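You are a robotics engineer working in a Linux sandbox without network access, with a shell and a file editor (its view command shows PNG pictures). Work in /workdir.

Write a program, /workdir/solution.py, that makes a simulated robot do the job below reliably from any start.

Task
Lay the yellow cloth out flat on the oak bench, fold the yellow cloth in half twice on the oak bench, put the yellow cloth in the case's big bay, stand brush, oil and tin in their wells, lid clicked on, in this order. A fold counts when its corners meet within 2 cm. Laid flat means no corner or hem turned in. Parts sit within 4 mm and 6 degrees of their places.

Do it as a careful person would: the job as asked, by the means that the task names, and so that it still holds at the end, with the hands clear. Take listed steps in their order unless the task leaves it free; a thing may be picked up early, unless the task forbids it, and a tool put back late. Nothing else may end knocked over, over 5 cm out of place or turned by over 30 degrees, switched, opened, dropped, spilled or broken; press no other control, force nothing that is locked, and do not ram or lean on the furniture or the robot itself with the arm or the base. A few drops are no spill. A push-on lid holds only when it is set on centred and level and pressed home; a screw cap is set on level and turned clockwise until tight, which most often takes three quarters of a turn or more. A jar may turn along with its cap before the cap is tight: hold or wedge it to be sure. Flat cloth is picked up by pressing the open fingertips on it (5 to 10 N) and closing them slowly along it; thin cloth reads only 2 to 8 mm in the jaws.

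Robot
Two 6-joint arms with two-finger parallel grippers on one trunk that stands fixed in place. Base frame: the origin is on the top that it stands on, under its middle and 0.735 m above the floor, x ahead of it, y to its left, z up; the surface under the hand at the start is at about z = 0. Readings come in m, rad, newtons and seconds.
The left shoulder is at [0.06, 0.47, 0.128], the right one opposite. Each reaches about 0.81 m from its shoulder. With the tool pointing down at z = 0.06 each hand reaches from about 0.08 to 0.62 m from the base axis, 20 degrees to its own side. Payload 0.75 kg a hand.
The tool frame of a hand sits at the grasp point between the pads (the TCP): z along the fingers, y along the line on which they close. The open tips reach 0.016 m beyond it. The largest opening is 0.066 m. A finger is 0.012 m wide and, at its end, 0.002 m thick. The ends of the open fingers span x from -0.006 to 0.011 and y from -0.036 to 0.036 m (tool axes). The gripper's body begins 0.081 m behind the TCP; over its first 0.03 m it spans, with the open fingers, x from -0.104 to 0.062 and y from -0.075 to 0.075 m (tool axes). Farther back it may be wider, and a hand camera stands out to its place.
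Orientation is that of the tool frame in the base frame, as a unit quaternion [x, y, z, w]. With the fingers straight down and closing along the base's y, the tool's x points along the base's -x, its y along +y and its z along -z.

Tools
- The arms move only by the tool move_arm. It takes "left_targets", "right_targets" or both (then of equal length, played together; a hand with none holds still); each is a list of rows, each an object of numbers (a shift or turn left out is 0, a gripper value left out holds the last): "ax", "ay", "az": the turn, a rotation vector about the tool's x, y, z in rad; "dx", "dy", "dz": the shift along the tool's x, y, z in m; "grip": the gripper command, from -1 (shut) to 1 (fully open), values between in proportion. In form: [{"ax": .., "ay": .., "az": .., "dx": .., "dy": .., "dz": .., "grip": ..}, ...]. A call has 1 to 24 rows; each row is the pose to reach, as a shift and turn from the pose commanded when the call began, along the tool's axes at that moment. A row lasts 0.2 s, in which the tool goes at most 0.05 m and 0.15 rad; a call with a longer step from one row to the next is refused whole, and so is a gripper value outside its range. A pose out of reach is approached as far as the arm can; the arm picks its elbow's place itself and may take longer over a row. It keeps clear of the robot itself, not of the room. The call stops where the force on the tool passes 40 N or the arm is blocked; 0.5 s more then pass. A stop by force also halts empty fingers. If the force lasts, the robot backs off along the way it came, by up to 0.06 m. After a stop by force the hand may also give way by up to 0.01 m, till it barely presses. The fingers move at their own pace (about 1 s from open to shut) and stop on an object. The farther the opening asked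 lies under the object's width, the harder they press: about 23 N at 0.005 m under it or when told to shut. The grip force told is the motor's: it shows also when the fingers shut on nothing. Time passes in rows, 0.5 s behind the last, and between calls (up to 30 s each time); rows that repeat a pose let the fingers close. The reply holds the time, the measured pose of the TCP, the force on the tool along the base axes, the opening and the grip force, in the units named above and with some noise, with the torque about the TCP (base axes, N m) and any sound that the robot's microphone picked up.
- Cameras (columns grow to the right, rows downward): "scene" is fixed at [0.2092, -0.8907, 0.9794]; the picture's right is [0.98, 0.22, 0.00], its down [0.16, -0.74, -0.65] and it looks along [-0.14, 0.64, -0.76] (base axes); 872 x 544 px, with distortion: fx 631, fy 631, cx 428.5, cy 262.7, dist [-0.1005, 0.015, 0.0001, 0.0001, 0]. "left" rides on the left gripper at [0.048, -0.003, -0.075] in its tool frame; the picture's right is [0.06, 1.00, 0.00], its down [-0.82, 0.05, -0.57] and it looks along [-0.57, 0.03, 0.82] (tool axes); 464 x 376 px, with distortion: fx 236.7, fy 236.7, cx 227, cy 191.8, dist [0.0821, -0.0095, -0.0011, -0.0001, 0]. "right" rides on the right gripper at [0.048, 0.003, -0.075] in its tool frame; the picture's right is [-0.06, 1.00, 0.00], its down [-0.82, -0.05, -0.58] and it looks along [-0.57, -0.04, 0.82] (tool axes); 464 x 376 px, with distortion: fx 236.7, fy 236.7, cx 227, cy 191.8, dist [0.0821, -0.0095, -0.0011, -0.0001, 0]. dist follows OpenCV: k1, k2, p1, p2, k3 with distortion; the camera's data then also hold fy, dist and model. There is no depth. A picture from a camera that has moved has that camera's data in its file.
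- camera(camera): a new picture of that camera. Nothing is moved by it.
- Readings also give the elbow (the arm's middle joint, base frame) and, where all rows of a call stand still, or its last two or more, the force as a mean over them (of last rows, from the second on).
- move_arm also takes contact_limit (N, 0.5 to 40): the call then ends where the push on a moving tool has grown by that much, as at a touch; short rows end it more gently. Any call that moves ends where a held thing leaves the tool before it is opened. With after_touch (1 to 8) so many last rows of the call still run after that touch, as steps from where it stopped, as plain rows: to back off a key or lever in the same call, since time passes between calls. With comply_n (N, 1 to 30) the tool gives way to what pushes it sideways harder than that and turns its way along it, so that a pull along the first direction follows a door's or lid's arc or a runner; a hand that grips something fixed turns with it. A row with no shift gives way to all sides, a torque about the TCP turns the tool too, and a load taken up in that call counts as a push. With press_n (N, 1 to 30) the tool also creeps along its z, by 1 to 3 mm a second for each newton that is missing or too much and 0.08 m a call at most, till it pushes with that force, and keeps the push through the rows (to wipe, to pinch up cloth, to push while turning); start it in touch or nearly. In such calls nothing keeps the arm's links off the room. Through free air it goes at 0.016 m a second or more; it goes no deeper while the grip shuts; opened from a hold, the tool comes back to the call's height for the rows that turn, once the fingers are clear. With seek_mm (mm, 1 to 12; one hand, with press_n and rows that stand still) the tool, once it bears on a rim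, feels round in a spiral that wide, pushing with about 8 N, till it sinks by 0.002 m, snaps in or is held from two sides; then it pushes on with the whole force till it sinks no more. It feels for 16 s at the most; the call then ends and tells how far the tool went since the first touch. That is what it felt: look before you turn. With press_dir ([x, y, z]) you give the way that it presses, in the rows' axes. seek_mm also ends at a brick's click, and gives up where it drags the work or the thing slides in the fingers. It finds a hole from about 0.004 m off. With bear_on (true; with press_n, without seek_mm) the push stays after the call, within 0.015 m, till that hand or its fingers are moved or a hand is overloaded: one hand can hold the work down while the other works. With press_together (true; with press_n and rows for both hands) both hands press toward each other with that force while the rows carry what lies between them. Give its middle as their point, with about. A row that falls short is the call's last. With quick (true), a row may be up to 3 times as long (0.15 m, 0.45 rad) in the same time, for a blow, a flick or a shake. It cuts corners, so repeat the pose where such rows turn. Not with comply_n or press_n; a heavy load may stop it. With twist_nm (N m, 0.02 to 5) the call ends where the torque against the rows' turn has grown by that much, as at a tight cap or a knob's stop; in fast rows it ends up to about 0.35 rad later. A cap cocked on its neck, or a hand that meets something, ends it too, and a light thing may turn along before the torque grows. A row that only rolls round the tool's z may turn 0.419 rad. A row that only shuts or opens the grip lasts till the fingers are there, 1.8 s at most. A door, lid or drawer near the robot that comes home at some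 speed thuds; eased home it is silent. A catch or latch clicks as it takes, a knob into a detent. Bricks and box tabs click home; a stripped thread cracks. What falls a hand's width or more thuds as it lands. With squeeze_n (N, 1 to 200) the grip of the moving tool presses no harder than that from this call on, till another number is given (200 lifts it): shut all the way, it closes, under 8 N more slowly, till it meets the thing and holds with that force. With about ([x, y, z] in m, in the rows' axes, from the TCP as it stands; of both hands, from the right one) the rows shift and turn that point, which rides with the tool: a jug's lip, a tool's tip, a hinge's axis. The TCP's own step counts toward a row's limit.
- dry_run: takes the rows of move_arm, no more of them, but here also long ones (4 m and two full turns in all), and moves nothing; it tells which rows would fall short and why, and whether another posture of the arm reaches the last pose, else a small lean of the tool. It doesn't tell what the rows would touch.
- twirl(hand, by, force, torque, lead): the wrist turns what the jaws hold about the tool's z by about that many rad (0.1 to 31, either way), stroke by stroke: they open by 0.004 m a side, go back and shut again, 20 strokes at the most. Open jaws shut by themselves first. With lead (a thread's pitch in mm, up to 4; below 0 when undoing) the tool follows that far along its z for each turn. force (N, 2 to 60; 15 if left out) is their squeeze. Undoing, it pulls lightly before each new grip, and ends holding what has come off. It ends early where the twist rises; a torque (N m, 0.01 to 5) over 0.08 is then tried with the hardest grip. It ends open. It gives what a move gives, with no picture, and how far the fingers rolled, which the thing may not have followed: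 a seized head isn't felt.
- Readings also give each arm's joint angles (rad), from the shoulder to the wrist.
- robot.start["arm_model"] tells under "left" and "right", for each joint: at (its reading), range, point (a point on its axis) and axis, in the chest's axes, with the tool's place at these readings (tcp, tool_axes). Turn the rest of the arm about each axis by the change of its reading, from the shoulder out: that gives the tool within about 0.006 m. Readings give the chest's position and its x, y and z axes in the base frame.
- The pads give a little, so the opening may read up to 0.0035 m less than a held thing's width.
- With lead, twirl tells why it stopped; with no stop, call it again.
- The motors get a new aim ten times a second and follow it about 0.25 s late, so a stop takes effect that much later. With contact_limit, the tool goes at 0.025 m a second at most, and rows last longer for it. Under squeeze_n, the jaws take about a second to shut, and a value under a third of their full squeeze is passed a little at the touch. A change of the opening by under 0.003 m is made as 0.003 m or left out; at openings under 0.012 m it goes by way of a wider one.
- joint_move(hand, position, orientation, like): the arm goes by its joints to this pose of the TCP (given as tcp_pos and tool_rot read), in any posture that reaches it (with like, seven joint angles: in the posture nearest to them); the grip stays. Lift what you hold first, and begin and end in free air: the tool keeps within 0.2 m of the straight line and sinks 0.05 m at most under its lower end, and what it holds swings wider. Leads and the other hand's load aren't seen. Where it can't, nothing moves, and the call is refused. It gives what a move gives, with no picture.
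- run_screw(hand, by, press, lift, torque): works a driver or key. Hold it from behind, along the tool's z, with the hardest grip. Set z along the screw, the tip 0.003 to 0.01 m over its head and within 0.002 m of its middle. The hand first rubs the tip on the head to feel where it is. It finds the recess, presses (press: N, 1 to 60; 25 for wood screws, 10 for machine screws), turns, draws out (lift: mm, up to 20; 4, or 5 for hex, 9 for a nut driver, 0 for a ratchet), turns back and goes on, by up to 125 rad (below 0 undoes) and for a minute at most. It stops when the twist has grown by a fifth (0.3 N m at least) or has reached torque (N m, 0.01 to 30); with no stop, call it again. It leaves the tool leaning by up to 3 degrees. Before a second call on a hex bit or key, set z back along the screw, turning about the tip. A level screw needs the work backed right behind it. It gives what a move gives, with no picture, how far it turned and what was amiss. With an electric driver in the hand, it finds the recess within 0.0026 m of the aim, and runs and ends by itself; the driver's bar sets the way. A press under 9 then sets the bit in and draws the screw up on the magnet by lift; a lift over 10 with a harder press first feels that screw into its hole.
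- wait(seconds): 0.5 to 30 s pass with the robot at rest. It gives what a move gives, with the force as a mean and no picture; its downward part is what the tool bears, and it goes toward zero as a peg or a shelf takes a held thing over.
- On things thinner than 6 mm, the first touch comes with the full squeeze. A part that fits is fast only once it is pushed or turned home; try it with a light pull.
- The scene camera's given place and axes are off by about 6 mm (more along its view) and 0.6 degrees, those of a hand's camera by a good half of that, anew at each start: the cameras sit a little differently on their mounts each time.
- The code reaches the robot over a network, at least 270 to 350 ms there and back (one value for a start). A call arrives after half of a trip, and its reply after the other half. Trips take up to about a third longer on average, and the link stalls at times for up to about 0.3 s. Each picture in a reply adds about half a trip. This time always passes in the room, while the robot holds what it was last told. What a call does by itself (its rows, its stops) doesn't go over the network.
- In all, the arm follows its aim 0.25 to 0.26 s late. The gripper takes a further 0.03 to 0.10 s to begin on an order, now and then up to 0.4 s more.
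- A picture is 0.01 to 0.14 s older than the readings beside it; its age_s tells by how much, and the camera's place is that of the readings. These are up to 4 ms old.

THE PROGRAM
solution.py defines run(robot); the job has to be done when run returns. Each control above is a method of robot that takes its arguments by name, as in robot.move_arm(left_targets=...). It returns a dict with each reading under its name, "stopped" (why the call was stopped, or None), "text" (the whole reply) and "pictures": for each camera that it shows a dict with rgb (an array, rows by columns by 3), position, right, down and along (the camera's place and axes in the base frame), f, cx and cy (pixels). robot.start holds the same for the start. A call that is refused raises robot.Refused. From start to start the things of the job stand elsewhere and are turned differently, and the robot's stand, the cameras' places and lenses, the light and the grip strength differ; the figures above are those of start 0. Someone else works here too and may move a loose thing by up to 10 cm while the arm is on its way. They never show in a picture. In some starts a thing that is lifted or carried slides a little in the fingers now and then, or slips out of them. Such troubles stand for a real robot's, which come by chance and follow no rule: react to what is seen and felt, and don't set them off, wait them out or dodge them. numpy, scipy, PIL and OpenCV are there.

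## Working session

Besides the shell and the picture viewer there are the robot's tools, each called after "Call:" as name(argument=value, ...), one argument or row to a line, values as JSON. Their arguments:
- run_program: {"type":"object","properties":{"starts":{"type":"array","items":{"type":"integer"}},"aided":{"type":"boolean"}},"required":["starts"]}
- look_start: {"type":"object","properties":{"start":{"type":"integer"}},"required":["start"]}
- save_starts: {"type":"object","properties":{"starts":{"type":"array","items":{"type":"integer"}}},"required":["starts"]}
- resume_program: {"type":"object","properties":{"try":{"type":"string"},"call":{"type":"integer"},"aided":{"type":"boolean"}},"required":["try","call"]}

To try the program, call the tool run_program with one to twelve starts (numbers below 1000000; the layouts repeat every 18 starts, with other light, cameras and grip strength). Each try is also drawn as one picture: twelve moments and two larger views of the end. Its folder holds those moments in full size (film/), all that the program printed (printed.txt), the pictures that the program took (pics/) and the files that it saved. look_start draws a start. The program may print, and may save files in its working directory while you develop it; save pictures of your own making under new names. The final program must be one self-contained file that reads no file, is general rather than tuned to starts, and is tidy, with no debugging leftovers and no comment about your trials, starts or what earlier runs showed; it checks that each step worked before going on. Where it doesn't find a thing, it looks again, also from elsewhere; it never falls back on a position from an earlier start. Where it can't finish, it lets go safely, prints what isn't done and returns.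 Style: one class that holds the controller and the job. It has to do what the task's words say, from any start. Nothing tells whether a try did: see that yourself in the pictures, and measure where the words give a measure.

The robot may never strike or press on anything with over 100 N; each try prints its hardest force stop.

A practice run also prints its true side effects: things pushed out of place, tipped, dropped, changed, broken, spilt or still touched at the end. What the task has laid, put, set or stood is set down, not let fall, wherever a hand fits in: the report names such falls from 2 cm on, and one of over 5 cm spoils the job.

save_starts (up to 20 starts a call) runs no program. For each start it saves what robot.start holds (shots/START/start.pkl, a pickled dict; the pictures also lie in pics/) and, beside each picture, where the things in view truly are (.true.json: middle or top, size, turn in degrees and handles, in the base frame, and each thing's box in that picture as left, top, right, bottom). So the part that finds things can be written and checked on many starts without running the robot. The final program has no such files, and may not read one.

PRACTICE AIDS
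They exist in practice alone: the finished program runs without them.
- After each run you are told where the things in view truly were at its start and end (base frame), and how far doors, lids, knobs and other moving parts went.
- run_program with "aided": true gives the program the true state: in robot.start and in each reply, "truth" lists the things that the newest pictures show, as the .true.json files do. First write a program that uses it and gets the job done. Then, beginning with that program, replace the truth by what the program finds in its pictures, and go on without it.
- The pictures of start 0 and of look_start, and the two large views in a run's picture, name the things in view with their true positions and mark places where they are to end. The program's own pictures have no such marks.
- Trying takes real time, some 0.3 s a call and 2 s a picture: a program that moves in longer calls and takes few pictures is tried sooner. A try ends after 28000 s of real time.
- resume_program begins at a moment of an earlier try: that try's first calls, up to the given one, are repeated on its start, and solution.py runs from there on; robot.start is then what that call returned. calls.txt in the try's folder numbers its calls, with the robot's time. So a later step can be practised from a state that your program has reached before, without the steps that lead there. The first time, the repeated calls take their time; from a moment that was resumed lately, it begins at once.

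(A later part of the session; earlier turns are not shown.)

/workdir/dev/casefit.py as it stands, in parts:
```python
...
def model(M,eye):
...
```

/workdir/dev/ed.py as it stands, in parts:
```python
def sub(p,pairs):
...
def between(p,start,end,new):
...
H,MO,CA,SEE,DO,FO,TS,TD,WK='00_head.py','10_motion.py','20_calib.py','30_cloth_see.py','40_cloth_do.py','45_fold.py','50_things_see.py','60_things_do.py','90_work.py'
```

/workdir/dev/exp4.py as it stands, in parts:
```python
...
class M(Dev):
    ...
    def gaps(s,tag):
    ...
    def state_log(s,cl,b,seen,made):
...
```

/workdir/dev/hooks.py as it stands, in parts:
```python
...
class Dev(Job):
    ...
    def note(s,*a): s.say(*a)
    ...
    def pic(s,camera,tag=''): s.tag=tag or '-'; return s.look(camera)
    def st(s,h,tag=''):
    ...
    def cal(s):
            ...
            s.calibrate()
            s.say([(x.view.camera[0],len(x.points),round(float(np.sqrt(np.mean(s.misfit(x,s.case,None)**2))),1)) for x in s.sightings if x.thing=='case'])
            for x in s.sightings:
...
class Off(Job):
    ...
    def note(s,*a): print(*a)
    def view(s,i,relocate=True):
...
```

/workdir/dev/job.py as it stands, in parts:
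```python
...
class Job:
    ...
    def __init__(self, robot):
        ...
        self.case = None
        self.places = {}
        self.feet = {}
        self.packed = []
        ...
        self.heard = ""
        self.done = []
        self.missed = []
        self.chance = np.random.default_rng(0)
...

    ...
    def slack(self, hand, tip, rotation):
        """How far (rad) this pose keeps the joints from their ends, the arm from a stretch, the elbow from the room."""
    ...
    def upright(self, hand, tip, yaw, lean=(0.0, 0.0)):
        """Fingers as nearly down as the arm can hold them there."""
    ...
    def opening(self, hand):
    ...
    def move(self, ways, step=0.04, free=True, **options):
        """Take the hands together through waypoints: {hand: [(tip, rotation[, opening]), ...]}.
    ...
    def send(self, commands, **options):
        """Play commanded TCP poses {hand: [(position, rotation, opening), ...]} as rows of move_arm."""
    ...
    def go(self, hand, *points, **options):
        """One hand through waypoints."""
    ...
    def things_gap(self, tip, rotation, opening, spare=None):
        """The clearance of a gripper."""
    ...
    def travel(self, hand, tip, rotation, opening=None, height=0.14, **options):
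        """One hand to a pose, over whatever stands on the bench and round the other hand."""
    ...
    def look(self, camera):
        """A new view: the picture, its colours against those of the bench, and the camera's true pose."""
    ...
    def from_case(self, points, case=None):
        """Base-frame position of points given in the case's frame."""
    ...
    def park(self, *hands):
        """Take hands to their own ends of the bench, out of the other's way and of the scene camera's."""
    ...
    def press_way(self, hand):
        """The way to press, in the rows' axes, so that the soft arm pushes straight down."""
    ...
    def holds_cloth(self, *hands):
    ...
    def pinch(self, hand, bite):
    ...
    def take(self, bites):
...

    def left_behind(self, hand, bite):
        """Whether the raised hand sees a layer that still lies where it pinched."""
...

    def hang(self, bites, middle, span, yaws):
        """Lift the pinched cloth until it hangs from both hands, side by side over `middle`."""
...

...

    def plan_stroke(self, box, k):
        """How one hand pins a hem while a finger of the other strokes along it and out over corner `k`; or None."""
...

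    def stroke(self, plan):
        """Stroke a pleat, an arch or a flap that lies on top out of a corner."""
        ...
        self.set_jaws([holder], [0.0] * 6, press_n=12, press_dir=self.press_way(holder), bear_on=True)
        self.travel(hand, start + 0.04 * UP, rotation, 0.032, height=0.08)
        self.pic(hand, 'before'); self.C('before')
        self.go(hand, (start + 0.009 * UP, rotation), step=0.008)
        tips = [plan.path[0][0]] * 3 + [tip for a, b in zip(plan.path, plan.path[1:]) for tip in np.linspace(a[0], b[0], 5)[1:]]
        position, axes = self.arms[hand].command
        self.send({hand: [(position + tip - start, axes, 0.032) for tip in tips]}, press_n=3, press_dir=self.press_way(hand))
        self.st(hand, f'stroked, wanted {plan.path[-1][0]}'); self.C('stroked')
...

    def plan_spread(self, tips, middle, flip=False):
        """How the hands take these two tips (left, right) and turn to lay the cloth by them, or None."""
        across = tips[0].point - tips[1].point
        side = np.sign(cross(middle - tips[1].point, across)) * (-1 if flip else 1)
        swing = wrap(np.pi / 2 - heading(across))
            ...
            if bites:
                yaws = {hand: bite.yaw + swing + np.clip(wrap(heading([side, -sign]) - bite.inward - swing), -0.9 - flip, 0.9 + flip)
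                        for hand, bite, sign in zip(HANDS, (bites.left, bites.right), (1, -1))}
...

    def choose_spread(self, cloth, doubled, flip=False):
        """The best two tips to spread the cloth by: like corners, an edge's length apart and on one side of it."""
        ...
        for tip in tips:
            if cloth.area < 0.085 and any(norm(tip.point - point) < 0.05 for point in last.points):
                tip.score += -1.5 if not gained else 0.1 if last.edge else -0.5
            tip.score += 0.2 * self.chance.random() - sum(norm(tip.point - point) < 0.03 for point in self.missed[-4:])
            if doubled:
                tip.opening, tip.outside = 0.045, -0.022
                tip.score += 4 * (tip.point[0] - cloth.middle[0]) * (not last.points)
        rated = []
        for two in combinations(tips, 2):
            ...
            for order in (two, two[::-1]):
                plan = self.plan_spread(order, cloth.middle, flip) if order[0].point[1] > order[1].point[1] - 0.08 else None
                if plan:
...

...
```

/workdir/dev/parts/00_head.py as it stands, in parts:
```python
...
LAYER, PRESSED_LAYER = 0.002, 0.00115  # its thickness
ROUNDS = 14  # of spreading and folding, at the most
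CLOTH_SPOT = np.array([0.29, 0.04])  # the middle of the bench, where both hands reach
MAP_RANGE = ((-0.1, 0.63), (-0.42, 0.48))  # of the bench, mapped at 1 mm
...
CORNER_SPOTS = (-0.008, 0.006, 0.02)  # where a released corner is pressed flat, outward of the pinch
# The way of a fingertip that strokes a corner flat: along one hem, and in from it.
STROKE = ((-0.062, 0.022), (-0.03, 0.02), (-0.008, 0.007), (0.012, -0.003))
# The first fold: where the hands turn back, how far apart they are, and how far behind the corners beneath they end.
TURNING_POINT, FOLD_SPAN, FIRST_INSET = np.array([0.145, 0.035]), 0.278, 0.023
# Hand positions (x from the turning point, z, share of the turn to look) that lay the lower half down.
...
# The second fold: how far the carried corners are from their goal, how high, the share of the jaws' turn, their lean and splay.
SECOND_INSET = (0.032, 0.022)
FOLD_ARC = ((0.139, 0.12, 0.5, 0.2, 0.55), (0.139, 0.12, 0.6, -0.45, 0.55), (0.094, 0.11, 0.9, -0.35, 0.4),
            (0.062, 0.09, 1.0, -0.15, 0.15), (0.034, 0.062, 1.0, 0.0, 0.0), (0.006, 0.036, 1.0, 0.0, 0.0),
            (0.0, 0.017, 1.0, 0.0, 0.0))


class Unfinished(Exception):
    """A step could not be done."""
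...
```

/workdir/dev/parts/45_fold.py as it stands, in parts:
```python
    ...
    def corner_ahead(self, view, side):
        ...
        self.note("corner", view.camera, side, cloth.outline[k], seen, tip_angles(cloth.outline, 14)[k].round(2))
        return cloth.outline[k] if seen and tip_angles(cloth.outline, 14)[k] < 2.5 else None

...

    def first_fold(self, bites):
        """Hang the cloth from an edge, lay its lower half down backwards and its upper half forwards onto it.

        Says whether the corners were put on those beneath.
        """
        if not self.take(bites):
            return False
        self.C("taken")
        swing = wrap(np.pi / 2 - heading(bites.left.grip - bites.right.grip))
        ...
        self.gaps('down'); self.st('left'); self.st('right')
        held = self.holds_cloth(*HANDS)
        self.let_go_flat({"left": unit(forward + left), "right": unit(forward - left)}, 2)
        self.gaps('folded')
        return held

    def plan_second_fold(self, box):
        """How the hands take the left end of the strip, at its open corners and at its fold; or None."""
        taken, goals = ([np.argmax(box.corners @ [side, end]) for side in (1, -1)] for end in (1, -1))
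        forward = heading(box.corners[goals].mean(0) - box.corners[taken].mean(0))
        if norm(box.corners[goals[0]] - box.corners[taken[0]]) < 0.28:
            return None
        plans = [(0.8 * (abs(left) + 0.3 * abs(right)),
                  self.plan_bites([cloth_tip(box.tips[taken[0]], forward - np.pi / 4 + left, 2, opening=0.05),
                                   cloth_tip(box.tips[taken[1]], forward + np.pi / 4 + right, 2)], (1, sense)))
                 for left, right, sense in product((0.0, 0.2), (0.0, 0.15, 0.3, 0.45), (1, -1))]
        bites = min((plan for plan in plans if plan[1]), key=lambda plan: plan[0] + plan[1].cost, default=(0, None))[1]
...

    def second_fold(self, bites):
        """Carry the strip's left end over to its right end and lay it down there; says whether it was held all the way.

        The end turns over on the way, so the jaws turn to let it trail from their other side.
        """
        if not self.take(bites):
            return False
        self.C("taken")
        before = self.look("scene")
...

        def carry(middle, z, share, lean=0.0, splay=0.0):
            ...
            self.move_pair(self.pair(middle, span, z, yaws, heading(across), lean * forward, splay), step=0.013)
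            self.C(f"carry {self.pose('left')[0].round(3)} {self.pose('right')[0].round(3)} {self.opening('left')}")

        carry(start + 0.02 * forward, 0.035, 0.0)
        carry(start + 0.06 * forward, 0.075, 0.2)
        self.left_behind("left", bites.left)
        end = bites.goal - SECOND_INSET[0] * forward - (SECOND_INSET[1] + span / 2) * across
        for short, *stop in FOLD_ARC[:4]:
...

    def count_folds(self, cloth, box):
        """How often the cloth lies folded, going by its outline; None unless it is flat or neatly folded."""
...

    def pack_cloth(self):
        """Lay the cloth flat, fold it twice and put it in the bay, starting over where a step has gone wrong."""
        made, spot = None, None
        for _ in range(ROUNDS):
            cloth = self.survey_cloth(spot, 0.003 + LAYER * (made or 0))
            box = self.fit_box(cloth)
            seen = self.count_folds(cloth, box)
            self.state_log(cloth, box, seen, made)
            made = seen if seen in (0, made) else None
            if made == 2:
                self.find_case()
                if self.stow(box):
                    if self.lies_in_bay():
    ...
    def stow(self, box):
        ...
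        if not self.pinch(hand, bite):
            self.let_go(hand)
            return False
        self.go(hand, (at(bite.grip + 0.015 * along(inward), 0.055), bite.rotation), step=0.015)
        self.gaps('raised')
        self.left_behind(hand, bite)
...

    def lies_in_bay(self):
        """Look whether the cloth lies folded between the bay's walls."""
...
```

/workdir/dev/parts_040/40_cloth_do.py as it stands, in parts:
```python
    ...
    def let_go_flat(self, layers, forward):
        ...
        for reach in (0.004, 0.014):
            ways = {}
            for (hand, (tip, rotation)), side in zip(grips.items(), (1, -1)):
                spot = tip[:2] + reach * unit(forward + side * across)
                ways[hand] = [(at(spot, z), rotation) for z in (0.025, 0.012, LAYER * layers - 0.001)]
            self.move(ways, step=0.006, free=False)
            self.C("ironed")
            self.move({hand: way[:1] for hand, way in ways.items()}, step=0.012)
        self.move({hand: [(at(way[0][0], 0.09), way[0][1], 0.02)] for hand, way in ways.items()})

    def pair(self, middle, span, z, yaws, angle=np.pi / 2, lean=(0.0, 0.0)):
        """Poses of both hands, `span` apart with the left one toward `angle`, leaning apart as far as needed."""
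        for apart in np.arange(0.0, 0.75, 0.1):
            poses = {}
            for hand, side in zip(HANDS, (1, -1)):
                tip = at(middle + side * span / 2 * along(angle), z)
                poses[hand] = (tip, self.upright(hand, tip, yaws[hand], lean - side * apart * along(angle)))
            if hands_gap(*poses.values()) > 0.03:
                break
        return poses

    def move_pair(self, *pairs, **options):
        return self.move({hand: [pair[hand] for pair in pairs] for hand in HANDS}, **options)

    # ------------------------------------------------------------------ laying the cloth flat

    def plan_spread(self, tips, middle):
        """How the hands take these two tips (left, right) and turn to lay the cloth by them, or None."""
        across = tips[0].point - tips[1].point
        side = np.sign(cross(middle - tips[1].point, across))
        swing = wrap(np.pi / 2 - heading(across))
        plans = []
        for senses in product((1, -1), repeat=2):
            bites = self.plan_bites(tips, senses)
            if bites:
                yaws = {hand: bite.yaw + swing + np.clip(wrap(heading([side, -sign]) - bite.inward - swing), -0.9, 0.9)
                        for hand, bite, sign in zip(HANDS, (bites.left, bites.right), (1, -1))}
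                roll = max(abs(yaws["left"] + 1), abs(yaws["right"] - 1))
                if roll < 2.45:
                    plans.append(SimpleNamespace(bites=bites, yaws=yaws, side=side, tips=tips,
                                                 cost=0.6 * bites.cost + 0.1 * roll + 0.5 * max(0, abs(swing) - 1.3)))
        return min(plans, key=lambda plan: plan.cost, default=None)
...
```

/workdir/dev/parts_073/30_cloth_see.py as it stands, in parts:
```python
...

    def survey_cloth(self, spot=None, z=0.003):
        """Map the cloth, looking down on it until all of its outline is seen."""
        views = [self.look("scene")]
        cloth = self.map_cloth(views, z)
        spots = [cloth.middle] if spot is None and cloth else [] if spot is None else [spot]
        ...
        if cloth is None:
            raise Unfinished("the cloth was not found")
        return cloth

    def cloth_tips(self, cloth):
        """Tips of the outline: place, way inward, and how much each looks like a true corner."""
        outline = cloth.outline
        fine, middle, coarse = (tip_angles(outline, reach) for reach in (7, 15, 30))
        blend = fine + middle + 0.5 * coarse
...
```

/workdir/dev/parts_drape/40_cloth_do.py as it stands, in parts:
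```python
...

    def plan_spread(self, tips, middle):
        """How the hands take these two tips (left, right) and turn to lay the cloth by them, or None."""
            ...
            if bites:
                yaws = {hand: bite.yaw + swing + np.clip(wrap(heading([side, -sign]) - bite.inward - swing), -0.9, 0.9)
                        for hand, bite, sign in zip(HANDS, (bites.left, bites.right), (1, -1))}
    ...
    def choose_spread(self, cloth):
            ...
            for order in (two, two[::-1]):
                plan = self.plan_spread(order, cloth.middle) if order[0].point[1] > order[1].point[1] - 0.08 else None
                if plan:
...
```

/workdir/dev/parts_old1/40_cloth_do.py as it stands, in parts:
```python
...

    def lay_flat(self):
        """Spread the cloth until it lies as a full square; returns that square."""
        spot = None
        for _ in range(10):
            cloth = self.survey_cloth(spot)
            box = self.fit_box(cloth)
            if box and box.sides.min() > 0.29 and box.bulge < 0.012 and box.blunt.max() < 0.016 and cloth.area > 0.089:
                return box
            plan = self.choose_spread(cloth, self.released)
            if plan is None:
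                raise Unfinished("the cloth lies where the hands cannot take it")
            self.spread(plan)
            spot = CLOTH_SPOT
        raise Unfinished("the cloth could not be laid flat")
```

```bash
cd /workdir/dev; cp -r parts parts_074; cat > /tmp/e1.py <<'EOF'
from ed import *
sub(H,[("ROUNDS = 14  # of spreading and folding, at the most\n","ATTEMPTS, ROUNDS = 4, 14  # at the whole cloth job, and at spreading in each of them\n"),
("""# The way of a fingertip that strokes a corner flat: along one hem, and in from it.
STROKE = ((-0.062, 0.022), (-0.03, 0.02), (-0.008, 0.007), (0.012, -0.003))
""","""# Where one hand pins the cloth, and the way of the fingertip that strokes a corner flat: along one hem, and in from it.
HEM_STROKE = ((-0.23, 0.03), (-0.062, 0.022), (-0.03, 0.02), (-0.008, 0.007), (0.012, -0.003))
CROSS_STROKE = ((-0.125, 0.125), (-0.055, 0.055), (-0.03, 0.03), (-0.008, 0.008), (0.005, -0.005))
"""),
("np.array([0.145, 0.035])","np.array([0.145, 0.042])"),("SECOND_INSET = (0.032, 0.022)","SECOND_INSET = (0.038, 0.022)")])
sub(MO,[("        self.places = {}\n","        self.cloth = None\n"),("        self.done = []\n","")])
sub(SEE,[('''    def survey_cloth(self, spot=None, z=0.003):
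        """Map the cloth, looking down on it until all of its outline is seen."""
        views = [self.look("scene")]
''','''    def survey_cloth(self, spot=None, folds=0):
        """Map the cloth, looking down on it until all of its outline is seen; says whether it lies folded so often."""
        views, z = [self.look("scene")], 0.003 + LAYER * folds
'''),('''            raise Unfinished("the cloth was not found")
        return cloth
''','''            raise Unfinished("the cloth was not found")
        cloth.box = self.fit_box(cloth)
        cloth.folds = self.count_folds(cloth, cloth.box)
        self.state_log(cloth, cloth.box, cloth.folds, folds)
        self.cloth = cloth
        return cloth.folds == folds
''')])
s=open('parts/'+FO).read(); cf=s[s.index("    def count_folds"):s.index("    def pack_cloth")]
open('parts/'+SEE,'a').write(cf)
between(DO,"    def left_behind","    def hang","")
between(DO,"    def plan_stroke","    def stroke(",'''    def plan_stroke(self, k, stroke):
        """How one hand pins the cloth while a finger of the other strokes out over corner `k`; or None."""
        corners, plans = self.cloth.box.corners, []
        hand = "left" if corners[k][1] > self.cloth.middle[1] else "right"
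        holder, waist = other(hand), heading(corners[k] - SHOULDERS[hand])
        for step, sense, lean, (pin_lean, pin_yaw) in product((1, -1), (1, -1), (0.35, 0.2, 0.1), PINS):
            hem, inward = corners[k] - corners[(k + step) % 4], unit(corners[(k - step) % 4] - corners[k])
            spot, *points = [at(corners[k] + ahead * unit(hem) + aside * inward, 0.0) for ahead, aside in stroke]
            out = unit(points[-1] - points[0])[:2]
            pin = (spot, self.upright(holder, spot, heading(spot[:2] - SHOULDERS[holder]) + pin_yaw, pin_lean * out))
            rotation = self.upright(hand, at(corners[k], 0.06), waist + wrap(heading(out) + sense * np.pi / 2 - waist), lean * out)
            jaws = 0.014 * rotation[:, 1] * np.sign(rotation[:2, 1] @ out)
            path = [(point + jaws, rotation) for point in points]
            gap = min(0.02, self.slack(holder, *pin) / 5, room_gap(*pin), 3 * self.things_gap(*pin, 0.0),
                      *(min(self.slack(hand, *pose) / 5, room_gap(*pose), hands_gap(pose, pin), 3 * self.things_gap(*pose, 0.028))
                        for pose in path))
            if gap > 0.01 and jaws[2] > 0.001 and norm(hem) > 0.015 - stroke[0][0]:
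                plans.append(SimpleNamespace(hand=hand, pin=pin, path=path,
                                             rating=gap + 2 * jaws[2] - 0.003 * pin_lean + 0.002 * self.chance.random()))
        return max(plans, key=lambda plan: plan.rating, default=None)

    def stroke_corners(self, corners, stroke):
        """Stroke these corners of the cloth's outline flat; says whether the hands could get at any."""
        plans = [plan for plan in (self.plan_stroke(k, stroke) for k in corners) if plan]
        self.note("STROKES", len(corners), [(plan.hand, round(plan.rating, 3)) for plan in plans])
        for plan in plans:
            self.stroke(plan)
        return bool(plans)

''')
sub(H,[("# The first fold: where","PINS = ((0.2, 0.0), (0.45, 0.0), (0.45, 1.3), (0.45, -1.3), (0.7, 1.3), (0.7, -1.3))  # leans and yaws of the pinning hand\n# The first fold: where")])
sub(DO,[("self.travel(hand, start + 0.04 * UP, rotation, 0.032, height=0.08)","self.travel(hand, start + 0.045 * UP, rotation, 0.028, height=0.08)"),
("axes, 0.032) for tip in tips]","axes, 0.028) for tip in tips]"),
("self.go(hand, (start + 0.009 * UP, rotation), step=0.008)","self.go(hand, (start + 0.01 * UP, rotation), step=0.008)"),
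("    def plan_spread(self, tips, middle, flip=False):","    def plan_spread(self, tips, middle):"),
(" * (-1 if flip else 1)",""),("-0.9 - flip, 0.9 + flip","-0.9, 0.9"),("cloth.middle, flip)","cloth.middle)"),
("    def choose_spread(self, cloth, doubled, flip=False):","    def choose_spread(self, cloth, stalled):"),
("            if cloth.area < 0.085 and any(","            if (stalled or cloth.area < 0.085) and any("),
("""            if doubled:
                tip.opening, tip.outside = 0.045, -0.022
                tip.score += 4 * (tip.point[0] - cloth.middle[0]) * (not last.points)
""",""),
("""        self.let_go(hand)

    def plan_stroke""","""        self.let_go(hand)
        self.last_round = SimpleNamespace(points=[], edge=False, area=0.0)

    def plan_stroke""")])
open('parts/'+DO,'a').write('''    def lay_flat(self):
        """Spread the cloth until it lies flat where the hands can fold it; says whether it does."""
        best, stalls = 0.0, 0
        for _ in range(ROUNDS):
            for again in (False, True):
                cloth = self.cloth
                if cloth.box is None or cloth.area < (0.084 if stalls else 0.091) or (again and cloth.folds == 0):
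                    break
                if not self.stroke_corners([k for k in np.argsort(-cloth.box.blunt)[:2] if cloth.box.blunt[k] > 0.011], HEM_STROKE):
                    break
                self.survey_cloth(CLOTH_SPOT)
            cloth = self.cloth
            if cloth.folds == 0 and self.plan_first_fold(cloth.box):
                return True
            on_bench = self.ground(np.c_[cloth.outline, np.zeros(len(cloth.outline))]).mean() < 0.3 * CASE_BLOCK
            plan = on_bench and stalls < 4 and self.choose_spread(cloth, stalls > 0)
            if plan:
                self.spread(cloth, plan)
            else:
                self.fetch(cloth)
            self.survey_cloth(CLOTH_SPOT)
            best = max(best, cloth.area) if plan else 0.0
            stalls = stalls + 1 if self.cloth.area < best + 0.003 else 0
        return False

''')
sub(FO,[("tip_angles(cloth.outline, 14)[k] < 2.5 else","tip_angles(cloth.outline, 20)[k] < 2.6 else"),
('''    def first_fold(self, bites):
        """Hang the cloth from an edge, lay its lower half down backwards and its upper half forwards onto it.

        Says whether the corners were put on those beneath.
        """
        if not self.take(bites):
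            return False
''','''    def take_to_fold(self, planner, folds):
        """Take the cloth as planned, looking at it anew after a miss; returns the pinches, or None."""
        for _ in range(3):
            bites = planner(self.cloth.box)
            if bites is None or self.take(bites):
                return bites
            if not self.survey_cloth(None, folds):
                break
        return None

    def first_fold(self):
        """Hang the cloth from an edge, lay its lower half down backwards and its upper half forwards onto it.

        Says whether it then lies neatly folded.
        """
        bites = self.take_to_fold(self.plan_first_fold, 0)
        if bites is None:
            return False
'''),
('''        held = self.holds_cloth(*HANDS)
        self.let_go_flat({"left": unit(forward + left), "right": unit(forward - left)}, 2)
        self.gaps('folded')
        return held
''','''        self.let_go_flat({"left": unit(forward + left), "right": unit(forward - left)}, 2)
        self.gaps('folded')
        self.survey_cloth(corners.mean(0) - 0.08 * forward, 1)
        if self.cloth.box is None or not 0.04 < self.cloth.area < 0.06:
            return False
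        off = TURNING_POINT[1] - self.cloth.middle[1]
        if abs(off) > 0.018:
            way = np.sign(off) * left
            self.shove("left" if off > 0 else "right", self.cloth.middle + 0.11 * way, 1.1 * abs(off) * way)
            self.survey_cloth(self.cloth.middle + abs(off) * way, 1)
        if self.cloth.box is not None:
            self.stroke_corners(np.argsort(self.cloth.box.corners[:, 0])[2:], HEM_STROKE)
        return self.survey_cloth(self.cloth.middle, 1)
'''),
('''    def second_fold(self, bites):
        """Carry the strip's left end over to its right end and lay it down there; says whether it was held all the way.

        The end turns over on the way, so the jaws turn to let it trail from their other side.
        """
        if not self.take(bites):
            return False
''','''    def second_fold(self):
        """Carry the strip's left end over to its right end and lay it down there; says whether it then lies neatly folded.

        The end turns over on the way, so the jaws turn to let it trail from their other side.
        """
        bites = self.take_to_fold(self.plan_second_fold, 1)
        if bites is None:
            return False
'''),
('''            self.C(f"carry {self.pose('left')[0].round(3)} {self.pose('right')[0].round(3)} {self.opening('left')}")\n''',''),
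('''        self.left_behind("left", bites.left)\n''','')])
between(FO,"        held = self.holds_cloth(*HANDS)\n        self.unroll","    def lies_in_bay",'''        ways = {}
        for hand, outward in (("left", unit(forward + across)), ("right", unit(forward - across))):
            tip, rotation = self.pose(hand)
            ways[hand] = [(at(tip[:2] + out * outward, z + self.floor[hand]), rotation, opening) for out, z, opening in UNROLL]
        self.move(ways, step=0.008)
        self.gaps('folded'); self.pic('left', 'opened'); self.pic('right', 'opened')
        self.survey_cloth(end - 0.04 * forward, 2)
        if self.cloth.box is None or self.cloth.area > 0.034:
            return False
        corners = self.cloth.box.corners
        self.stroke_corners([np.argmax(corners @ way) for way in ([-1, -1], [1, -1], [1, -1])], CROSS_STROKE)
        return self.survey_cloth(self.cloth.middle, 2)

    def shove(self, hand, spot, shift, spin=0.0):
        """Press the open fingertips on the folded cloth, and draw or turn it on the bench."""
        rotation = self.upright(hand, at(spot + shift, 0.05), heading(spot - SHOULDERS[hand]) - spin / 2)
        self.park(other(hand))
        self.travel(hand, at(spot, 0.05), rotation, 0.06, height=0.08)
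        self.go(hand, (at(spot, 0.012), rotation), step=0.008)
        for _ in range(2):
            position, axes = self.arms[hand].command
            self.send({hand: [(position + at(share * shift, 0.0), axes @ about_z(-share * spin), 0.06)
                              for share in np.r_[0, 0, 0, np.linspace(0, 0.5, 13 if spin else 5), 0.5]]},
                      press_n=4, press_dir=self.press_way(hand))
            self.st(hand, 'shoved')
        tip, rotation = self.pose(hand)
        self.go(hand, (at(tip, 0.07), rotation), step=0.015)
        self.gaps('slid')

    def edge_toward(self, angle):
        """The middle of the folded cloth's edge that faces this way most nearly, and the way inward from it."""
        far, near = (self.cloth.box.corners[np.argmax(self.cloth.box.corners @ along(angle + side * np.pi / 4))] for side in (1, -1))
        return (far + near) / 2, heading(far - near) + np.pi / 2

    def stow(self):
        """Turn the second fold toward the case, and draw the cloth by it over the wall into the bay; says whether it lies there.

        A pinch at that fold takes all layers along, as one at an open edge does not.
        """
        hand = "right"
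        self.find_case()
        spin = wrap(self.case[2] + np.pi / 2 - self.edge_toward(np.pi / 2)[1])
        spot = self.from_case(BAY_MIDDLE + [0.0, 0.28, 0.0])[:2]
        self.shove(hand, self.cloth.middle + np.clip((spot - self.cloth.middle) / 2, -0.025, 0.025), np.zeros(2), spin)
        for _ in range(4):
            if not self.survey_cloth(spot, 2):
                return False
            middle, inward = self.edge_toward(-np.pi / 2)
            bite = self.plan_bite(hand, cloth_tip(middle, inward, layers=4.5, pointed=False, opening=0.048), -1)
            self.park(other(hand))
            if bite is None:
                way = unit(spot - self.cloth.middle)
                self.shove(hand, self.cloth.middle + 0.04 * way, spot - self.cloth.middle)
            elif self.pinch(hand, bite):
                break
            else:
                self.let_go(hand)
        else:
            return False
        self.go(hand, (at(bite.grip + 0.015 * along(inward), 0.055), bite.rotation), step=0.015)
        self.gaps('raised'); self.pic(hand, 'raised')
        start, goal = bite.grip, self.from_case(BAY_MIDDLE + [0.0, -0.044, 0.0])[:2]
        swing = wrap(self.case[2] + np.pi / 2 - inward)
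        tips = [(at(start + [min(1, 2 * share), share] * (goal - start), z), min(1, 2 * share))
                for share, z in ((0.1, 0.06), (0.5, 0.06), (0.75, 0.055), (0.92, 0.04), (1.0, 0.024))]
        self.go(hand, *[(tip, self.upright(hand, tip, bite.yaw + share * swing)) for tip, share in tips], step=0.012)
        self.gaps('in')
        self.let_go_flat({hand: along(inward + swing + np.pi)}, 4, (0.0, 0.02), CASE_FLOOR)
        self.gaps('bay')
        return self.lies_in_bay()

''')
open('parts/'+FO,'a').write('''
    def pack_cloth(self):
        """Lay the cloth flat, fold it twice and put it in the bay, starting over where a step has gone wrong."""
        for attempt in range(ATTEMPTS):
            self.survey_cloth()
            if attempt and self.cloth.area < 0.06:
                self.fetch(self.cloth)
                self.survey_cloth(CLOTH_SPOT)
            if self.lay_flat() and self.first_fold() and self.second_fold() and self.stow():
                return
        raise Unfinished("the cloth could not be laid flat, folded and put in the bay")
''')
sub(H,[("            (0.0, 0.017, 1.0, 0.0, 0.0))\n","""            (0.0, 0.017, 1.0, 0.0, 0.0))
# How the jaws let go of turned-over corners: outward of the pinch, height and opening.
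UNROLL = ((0.002, 0.02, 0.012), (0.006, 0.026, 0.03), (0.008, 0.032, 0.05), (0.008, 0.032, 0.05), (0.0, 0.05, 0.05), (0.0, 0.08, 0.044))
""")])
EOF
PYTHONPATH=. python3 /tmp/e1.py; tail -c 300 parts/30_cloth_see.py; grep -n "survey_cloth\|self.places\|self.done" parts/*; cat build.py; tail -22 parts/45_fold.py; cat fake.py
```

```text
re(box.points < 2.05, 0.028, 0.016)).all() else None
        if long.min() > 0.29 and 0.135 < short.min() and short.max() < 0.175 and box.bulge < 0.014:
            return 1
        if box.sides.min() > 0.13 and box.sides.max() < 0.185 and box.bulge < 0.02:
            return 2
        return None

parts/20_calib.py:141:        things = [thing for thing in self.places if any(s.thing == thing for s in sightings)]
parts/20_calib.py:142:        start = [self.case] + [self.errors[camera] for camera in cameras] + [self.places[thing] for thing in things]
parts/20_calib.py:145:        expected = np.concatenate([self.case] + [0 * self.errors[c] for c in cameras] + [self.places[t] for t in things])
parts/20_calib.py:164:        self.places.update(places)
parts/30_cloth_see.py:52:    def survey_cloth(self, spot=None, folds=0):
parts/40_cloth_do.py:359:                self.survey_cloth(CLOTH_SPOT)
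parts/40_cloth_do.py:369:            self.survey_cloth(CLOTH_SPOT)
parts/45_fold.py:44:            if not self.survey_cloth(None, folds):
parts/45_fold.py:81:        self.survey_cloth(corners.mean(0) - 0.08 * forward, 1)
parts/45_fold.py:88:            self.survey_cloth(self.cloth.middle + abs(off) * way, 1)
parts/45_fold.py:91:        return self.survey_cloth(self.cloth.middle, 1)
parts/45_fold.py:152:        self.survey_cloth(end - 0.04 * forward, 2)
parts/45_fold.py:157:        return self.survey_cloth(self.cloth.middle, 2)
parts/45_fold.py:191:            if not self.survey_cloth(spot, 2):
parts/45_fold.py:231:            self.survey_cloth()
parts/45_fold.py:234:                self.survey_cloth(CLOTH_SPOT)
import glob
open('/workdir/dev/job.py','w').write(''.join(open(f).read() for f in sorted(glob.glob('/workdir/dev/parts/*.py'))))

    def lies_in_bay(self):
        """Look whether the cloth lies folded between the bay's walls."""
        cloth = self.map_cloth([self.find_case()], 0.012)
        if cloth is None:
            return False
        local = (cloth.outline - self.case[:2]) @ about_z(self.case[2])[:2, :2]
        box = self.fit_box(cloth)
        self.state_log(cloth, box, self.count_folds(cloth, box), 'bay')
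        self.note("bay margin", (BAY_HALF - np.abs(local - BAY_MIDDLE[:2]).max(0)))
        return (np.abs(local - BAY_MIDDLE[:2]) < BAY_HALF).all() and self.count_folds(cloth, box) == 2

    def pack_cloth(self):
        """Lay the cloth flat, fold it twice and put it in the bay, starting over where a step has gone wrong."""
        for attempt in range(ATTEMPTS):
            self.survey_cloth()
            if attempt and self.cloth.area < 0.06:
                self.fetch(self.cloth)
                self.survey_cloth(CLOTH_SPOT)
            if self.lay_flat() and self.first_fold() and self.second_fold() and self.stow():
                return
        raise Unfinished("the cloth could not be laid flat, folded and put in the bay")
"""kinematic stand-in robot, to catch plain errors before a run"""
import sys; sys.path.insert(0,'/workdir/dev')
from hooks import *
class Fake:
    class Refused(Exception): pass
    def __init__(s,k):
        s.start=pickle.load(open(f'/workdir/shots/{k}/start.pkl','rb')); s.r={k:v for k,v in s.start.items() if k not in('pictures','arm_model')}
        import json,glob
        s.start['truth']=s.r['truth']=json.load(open(glob.glob(f'/workdir/shots/{k}/pics/*scene*.true.json')[0]))
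        T=s.r['truth']; s.start['truth']=s.r['truth']=T if isinstance(T,list) else T['things']
        s.r['text']=''; s.r['stopped']=None
    def move_arm(s,**k):
        for h in HANDS:
            rows=k.get(h+'_targets')
            if not rows: continue
            assert len(rows)<=24
            r=rows[-1]; R=Rotation.from_quat(s.r[h+'_tool_rot']).as_matrix()
            s.r[h+'_tcp_pos']=np.array(s.r[h+'_tcp_pos'])+R@[r['dx'],r['dy'],r['dz']]
            s.r[h+'_tool_rot']=Rotation.from_matrix(R@turn([r['ax'],r['ay'],r['az']])).as_quat()
            if 'grip' in r: s.r[h+'_opening']=max(.002,(r['grip']+1)/2*OPEN)
        s.r['clock']+=.2*len(k.get('left_targets') or k['right_targets'])+.8
        return dict(s.r)
    def joint_move(s,**k): return dict(s.r)
    def wait(s,**k): return dict(s.r)
    def camera(s,camera): return dict(pictures={camera:s.start['pictures'][camera]},text='',stopped=None)
    def dry_run(s,**k): return dict(text='',stopped=None)
```

```bash
cd /workdir/dev; sed -n 128,170p parts/20_calib.py; grep -n "places" parts/*
```

```text
    def misfit(self, sighting, case, places):
        """Pixel distances between the edges found in a sighting and those of the model."""
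        if sighting.thing == "case":
            points = self.from_case(sighting.points, case)
        elif sighting.thing == "fingers":
            points = sighting.view.tool[0] + sighting.points @ sighting.view.tool[1].T
        else:
            points = sighting.points + at(places[sighting.thing], 0.0)
        return ((project(sighting.view, points) - sighting.pixels) * sighting.normals).sum(1)

    def adjust(self, sightings, tolerance=1.0, rounds=8):
        """Fit the errors of arms and cameras, and the places of the things seen, to these sightings."""
        cameras = [camera for camera in self.errors if any(s.view.camera == camera for s in sightings)]
        things = [thing for thing in self.places if any(s.thing == thing for s in sightings)]
        start = [self.case] + [self.errors[camera] for camera in cameras] + [self.places[thing] for thing in things]
        spread = np.concatenate([[0.05, 0.05, 0.2]] + [ARM_SPREAD if c in HANDS else SCENE_SPREAD for c in cameras]
                                + [[0.05, 0.05]] * len(things))
        expected = np.concatenate([self.case] + [0 * self.errors[c] for c in cameras] + [self.places[t] for t in things])
        cuts = np.cumsum([len(part) for part in start])[:-1]

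        def unpack(values):
            case, *rest = np.split(values, cuts)
            return case, dict(zip(cameras, rest)), dict(zip(things, rest[len(cameras):]))

        def residuals(values):
            case, errors, places = unpack(values)
            parts = [2.0 * (values - expected) / spread]
            for sighting in sightings:
                self.locate(sighting.view, errors[sighting.view.camera])
                off = self.misfit(sighting, case, places) / tolerance
                parts.append(np.sign(off) * np.sqrt(np.log1p(off**2)))
            return np.concatenate(parts)

        values = least_squares(residuals, np.concatenate(start), x_scale=spread, max_nfev=rounds).x
        self.case, errors, places = unpack(values)
        self.errors.update(errors)
        self.places.update(places)
        for sighting in sightings:
            self.locate(sighting.view, self.errors[sighting.view.camera])

    def match_case(self, view, reaches):
        """Find the case's edges in a view whose pose is still rough, by a fit of that camera alone."""
        guess = (view.pos, view.rot)
parts/00_head.py:38:# Where (x, y, yaw) the left hand looks for the things from; the right one's places are mirrored.
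parts/20_calib.py:128:    def misfit(self, sighting, case, places):
parts/20_calib.py:135:            points = sighting.points + at(places[sighting.thing], 0.0)
parts/20_calib.py:139:        """Fit the errors of arms and cameras, and the places of the things seen, to these sightings."""
parts/20_calib.py:141:        things = [thing for thing in self.places if any(s.thing == thing for s in sightings)]
parts/20_calib.py:142:        start = [self.case] + [self.errors[camera] for camera in cameras] + [self.places[thing] for thing in things]
parts/20_calib.py:145:        expected = np.concatenate([self.case] + [0 * self.errors[c] for c in cameras] + [self.places[t] for t in things])
parts/20_calib.py:153:            case, errors, places = unpack(values)
parts/20_calib.py:157:                off = self.misfit(sighting, case, places) / tolerance
parts/20_calib.py:162:        self.case, errors, places = unpack(values)
parts/20_calib.py:164:        self.places.update(places)
parts/50_things_see.py:24:        """How well these rims, standing at each of these places, match a view, up to 1.
```

```bash
cd /workdir/dev; grep -n "misfit(" parts/* hooks.py; cat > /tmp/e2.py <<'EOF'
from ed import *
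between(CA,"    def misfit","        for sighting in sightings:\n            self.locate(sighting.view, self.errors[",'''    def misfit(self, sighting, case):
        """Pixel distances between the edges found in a sighting and those of the model."""
        if sighting.thing == "case":
            points = self.from_case(sighting.points, case)
        else:
            points = sighting.view.tool[0] + sighting.points @ sighting.view.tool[1].T
        return ((project(sighting.view, points) - sighting.pixels) * sighting.normals).sum(1)

    def adjust(self, sightings, tolerance=1.0, rounds=8):
        """Fit the errors of arms and cameras, and the place of the case, to these sightings of it and of the fingers."""
        cameras = [camera for camera in self.errors if any(s.view.camera == camera for s in sightings)]
        start = [self.case] + [self.errors[camera] for camera in cameras]
        spread = np.concatenate([[0.05, 0.05, 0.2]] + [ARM_SPREAD if camera in HANDS else SCENE_SPREAD for camera in cameras])
        expected = np.concatenate([self.case] + [0 * self.errors[camera] for camera in cameras])
        cuts = np.cumsum([len(part) for part in start])[:-1]

        def unpack(values):
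            case, *errors = np.split(values, cuts)
            return case, dict(zip(cameras, errors))

        def residuals(values):
            case, errors = unpack(values)
            parts = [2.0 * (values - expected) / spread]
            for sighting in sightings:
                self.locate(sighting.view, errors[sighting.view.camera])
                off = self.misfit(sighting, case) / tolerance
                parts.append(np.sign(off) * np.sqrt(np.log1p(off**2)))
            return np.concatenate(parts)

        self.case, errors = unpack(least_squares(residuals, np.concatenate(start), x_scale=spread, max_nfev=rounds).x)
        self.errors.update(errors)
''')
EOF
PYTHONPATH=. python3 /tmp/e2.py; sed -i 's/s.misfit(x,s.case,None)/s.misfit(x,s.case)/' hooks.py; grep -n "misfit(\|thing=" parts/*; sed -n 162,285p parts/20_calib.py
```

```text
parts/20_calib.py:128:    def misfit(self, sighting, case, places):
parts/20_calib.py:157:                off = self.misfit(sighting, case, places) / tolerance
parts/20_calib.py:179:                    return np.r_[self.misfit(sighting, self.case, None), weight * values / np.repeat([0.06, 0.02], 3)]
parts/50_things_see.py:125:            fit = least_squares(lambda case: np.r_[near * self.misfit(sighting, case, None), (case - start) * [50, 50, 10]],
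parts/50_things_see.py:128:        good = np.abs(self.misfit(sighting, self.case, None)) < 1.2
hooks.py:46:            s.say([(x.view.camera[0],len(x.points),round(float(np.sqrt(np.mean(s.misfit(x,s.case,None)**2))),1)) for x in s.sightings if x.thing=='case'])
parts/20_calib.py:109:        return SimpleNamespace(view=view, thing="case", points=local[0][found], pixels=pixels[found],
parts/20_calib.py:125:        return SimpleNamespace(view=view, thing="fingers", points=local[0][found], pixels=pixels[found],
parts/20_calib.py:128:    def misfit(self, sighting, case):
parts/20_calib.py:153:                off = self.misfit(sighting, case) / tolerance
parts/20_calib.py:173:                    return np.r_[self.misfit(sighting, self.case, None), weight * values / np.repeat([0.06, 0.02], 3)]
parts/50_things_see.py:125:            fit = least_squares(lambda case: np.r_[near * self.misfit(sighting, case, None), (case - start) * [50, 50, 10]],
parts/50_things_see.py:128:        good = np.abs(self.misfit(sighting, self.case, None)) < 1.2
    def match_case(self, view, reaches):
        """Find the case's edges in a view whose pose is still rough, by a fit of that camera alone."""
        guess = (view.pos, view.rot)
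        best = None
        tilts = [(0, 0)] + [(a, b) for a in (-0.07, 0, 0.07) for b in (-0.07, 0, 0.07) if (a or b) and reaches[0] > 20]
        for tilt in tilts:
            change = np.r_[guess[1] @ [*tilt, 0.0], np.zeros(3)]

            def residuals(values, sighting=None, weight=1.0):
                view.pos, view.rot = guess[0] + values[3:], turn(values[:3]) @ guess[1]
                if sighting:
                    return np.r_[self.misfit(sighting, self.case, None), weight * values / np.repeat([0.06, 0.02], 3)]

            for reach in reaches:
                residuals(change)
                sighting = self.sight_case(view, reach)
                fit = least_squares(residuals, change, loss="cauchy", f_scale=max(0.5, reach / 6), x_scale=0.01,
                                    args=(sighting, reach / 4), max_nfev=12)
                change = fit.x
            good = np.abs(fit.fun[:-6]) < 1.2
            if best is None or good.sum() > len(best.points):
                best = sighting
                best.points, best.pixels, best.normals = sighting.points[good], sighting.pixels[good], sighting.normals[good]
        view.pos, view.rot = guess
        return best

    def spot_case(self, view):
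        """Rough pose of the case from the red that a view shows, or None."""
        step = 0.004
        points = grid((-0.3, 0.8), (-0.75, 0.8), step, CASE_BLOCK)
        pixels = project(view, points)
        red = sample(view.case_red, pixels)
        seen = in_picture(view, pixels) & (sample(view.robot, pixels) < 0.5)
        evidence = (seen * (red - 0.15)).astype(np.float32)
        offsets = grid((-0.22, 0.221), (-0.22, 0.221), step, 0.0)
        best = (0.0, None)
        for yaw in np.radians(np.arange(0, 360, 4)):
            local = offsets @ about_z(yaw)
            border = np.max(np.abs(local[..., :2]) - CASE_HALF, axis=-1)
            pattern = np.where(np.abs(border + 0.002) < 0.009, 1.0, np.where(border < 0.03, -0.3, 0.0))
            for x, y, radius in WELLS.values():
                pattern[norm(local[..., :2] - [x, y]) < radius] = 1.0
            scores = cv2.matchTemplate(evidence, pattern.astype(np.float32), cv2.TM_CCORR)
            ix, iy = np.unravel_index(scores.argmax(), scores.shape)
            if scores[ix, iy] > best[0]:
                best = (scores[ix, iy], np.r_[points[ix, iy, :2] + 0.22, wrap(yaw)])
        return best[1] if best[0] > 250 else None

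    def aim(self, hand, tip, target, yaw):
        """Aim a hand's camera from `tip` at `target`, as near to this yaw as the joints allow."""
        tip = np.asarray(tip, float)
        for shift in (0.0, 0.3, -0.3, 0.6, -0.6):
            rotation = hand_viewing(tip, target, yaw + shift)
            if self.slack(hand, tip, rotation) > 0.05:
                return not self.travel(hand, tip, rotation, OPEN, height=0.1)
        return False

    def calibrate_on(self, hand, stations):
        """Look at the case from these (tip, target, yaw) and refit the calibration after each view."""
        used = 0
        for tip, target, yaw in stations:
            if not self.aim(hand, tip, target, yaw):
                continue
            self.call("wait", seconds=0.5)
            view = self.look(hand)
            if not used:
                for reach in (14, 8, 3):
                    fingers = self.sight_fingers(view, reach)
                    self.adjust([fingers], tolerance=reach / 3)
                self.sightings.append(fingers)
                self.colour(view)
            sighting = self.match_case(view, (30, 15, 8, 4, 3) if used < 2 else (15, 8, 4, 3))
            if len(sighting.points) > 60:
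                used += 1
                self.sightings += [sighting, self.sight_fingers(view, 3)]
                self.adjust(self.sightings, tolerance=6.0, rounds=4)
                self.adjust(self.sightings, rounds=5)
        if used < 3:
            raise Unfinished(f"the {hand} arm could not be calibrated on the case")

    def calibrate(self):
        for hand in HANDS:
            self.sync(hand)
        self.park(*HANDS)
        view = self.look("scene")
        self.case = self.spot_case(view)
        if self.case is None:
            raise Unfinished("the case was not found")
        self.sightings.append(self.match_case(view, (12, 8, 4, 3)))
        self.adjust(self.sightings, tolerance=4.0)
        self.adjust(self.sightings)
        yaw = self.case[2]
        spot = self.from_case
        self.calibrate_on("right", [(spot([0.0, 0, 0.23]), spot([-0.02, 0, 0]), yaw),
                                    (spot([-0.11, 0, 0.10]), spot([-0.10, 0, 0]), yaw),
                                    (spot([-0.09, -0.02, 0.12]), spot([-0.09, 0.01, 0]), yaw + 1.5),
                                    (spot([0.14, 0.0, 0.18]), spot([0.02, 0, 0]), yaw + 2.6),
                                    (spot([0.14, 0.15, 0.2]), spot([0.12, 0.12, 0]), yaw - 1.9),
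                                    (spot([-0.05, 0.22, 0.16]), spot([-0.04, 0.18, 0]), yaw - 1.3)])
        self.park("right")
        self.calibrate_on("left", [(spot([0.0, 0.2, 0.2]), spot([0.0, 0.0, 0]), yaw - 1.57),
                                   (spot([-0.07, 0.18, 0.11]), spot([-0.04, 0.04, 0]), yaw - 0.9),
                                   (spot([0.14, 0.27, 0.16]), spot([0.0, 0.02, 0]), yaw - 2.3),
                                   (spot([0.05, 0.4, 0.25]), spot([0.02, 0.15, 0]), yaw - 1.4),
                                   (spot([-0.05, 0.44, 0.15]), spot([-0.02, 0.25, 0]), yaw - 1.4)])

    def park(self, *hands):
        """Take hands to their own ends of the bench, out of the other's way and of the scene camera's."""
        for hand in hands:
            yaw = -0.3 * (hand == "right")
            tip = at(SHOULDERS[hand] + 0.36 * along(yaw), 0.22)
            if norm(self.pose(hand)[0] - tip) > 0.02:
                self.travel(hand, tip, hand_down(yaw))
```

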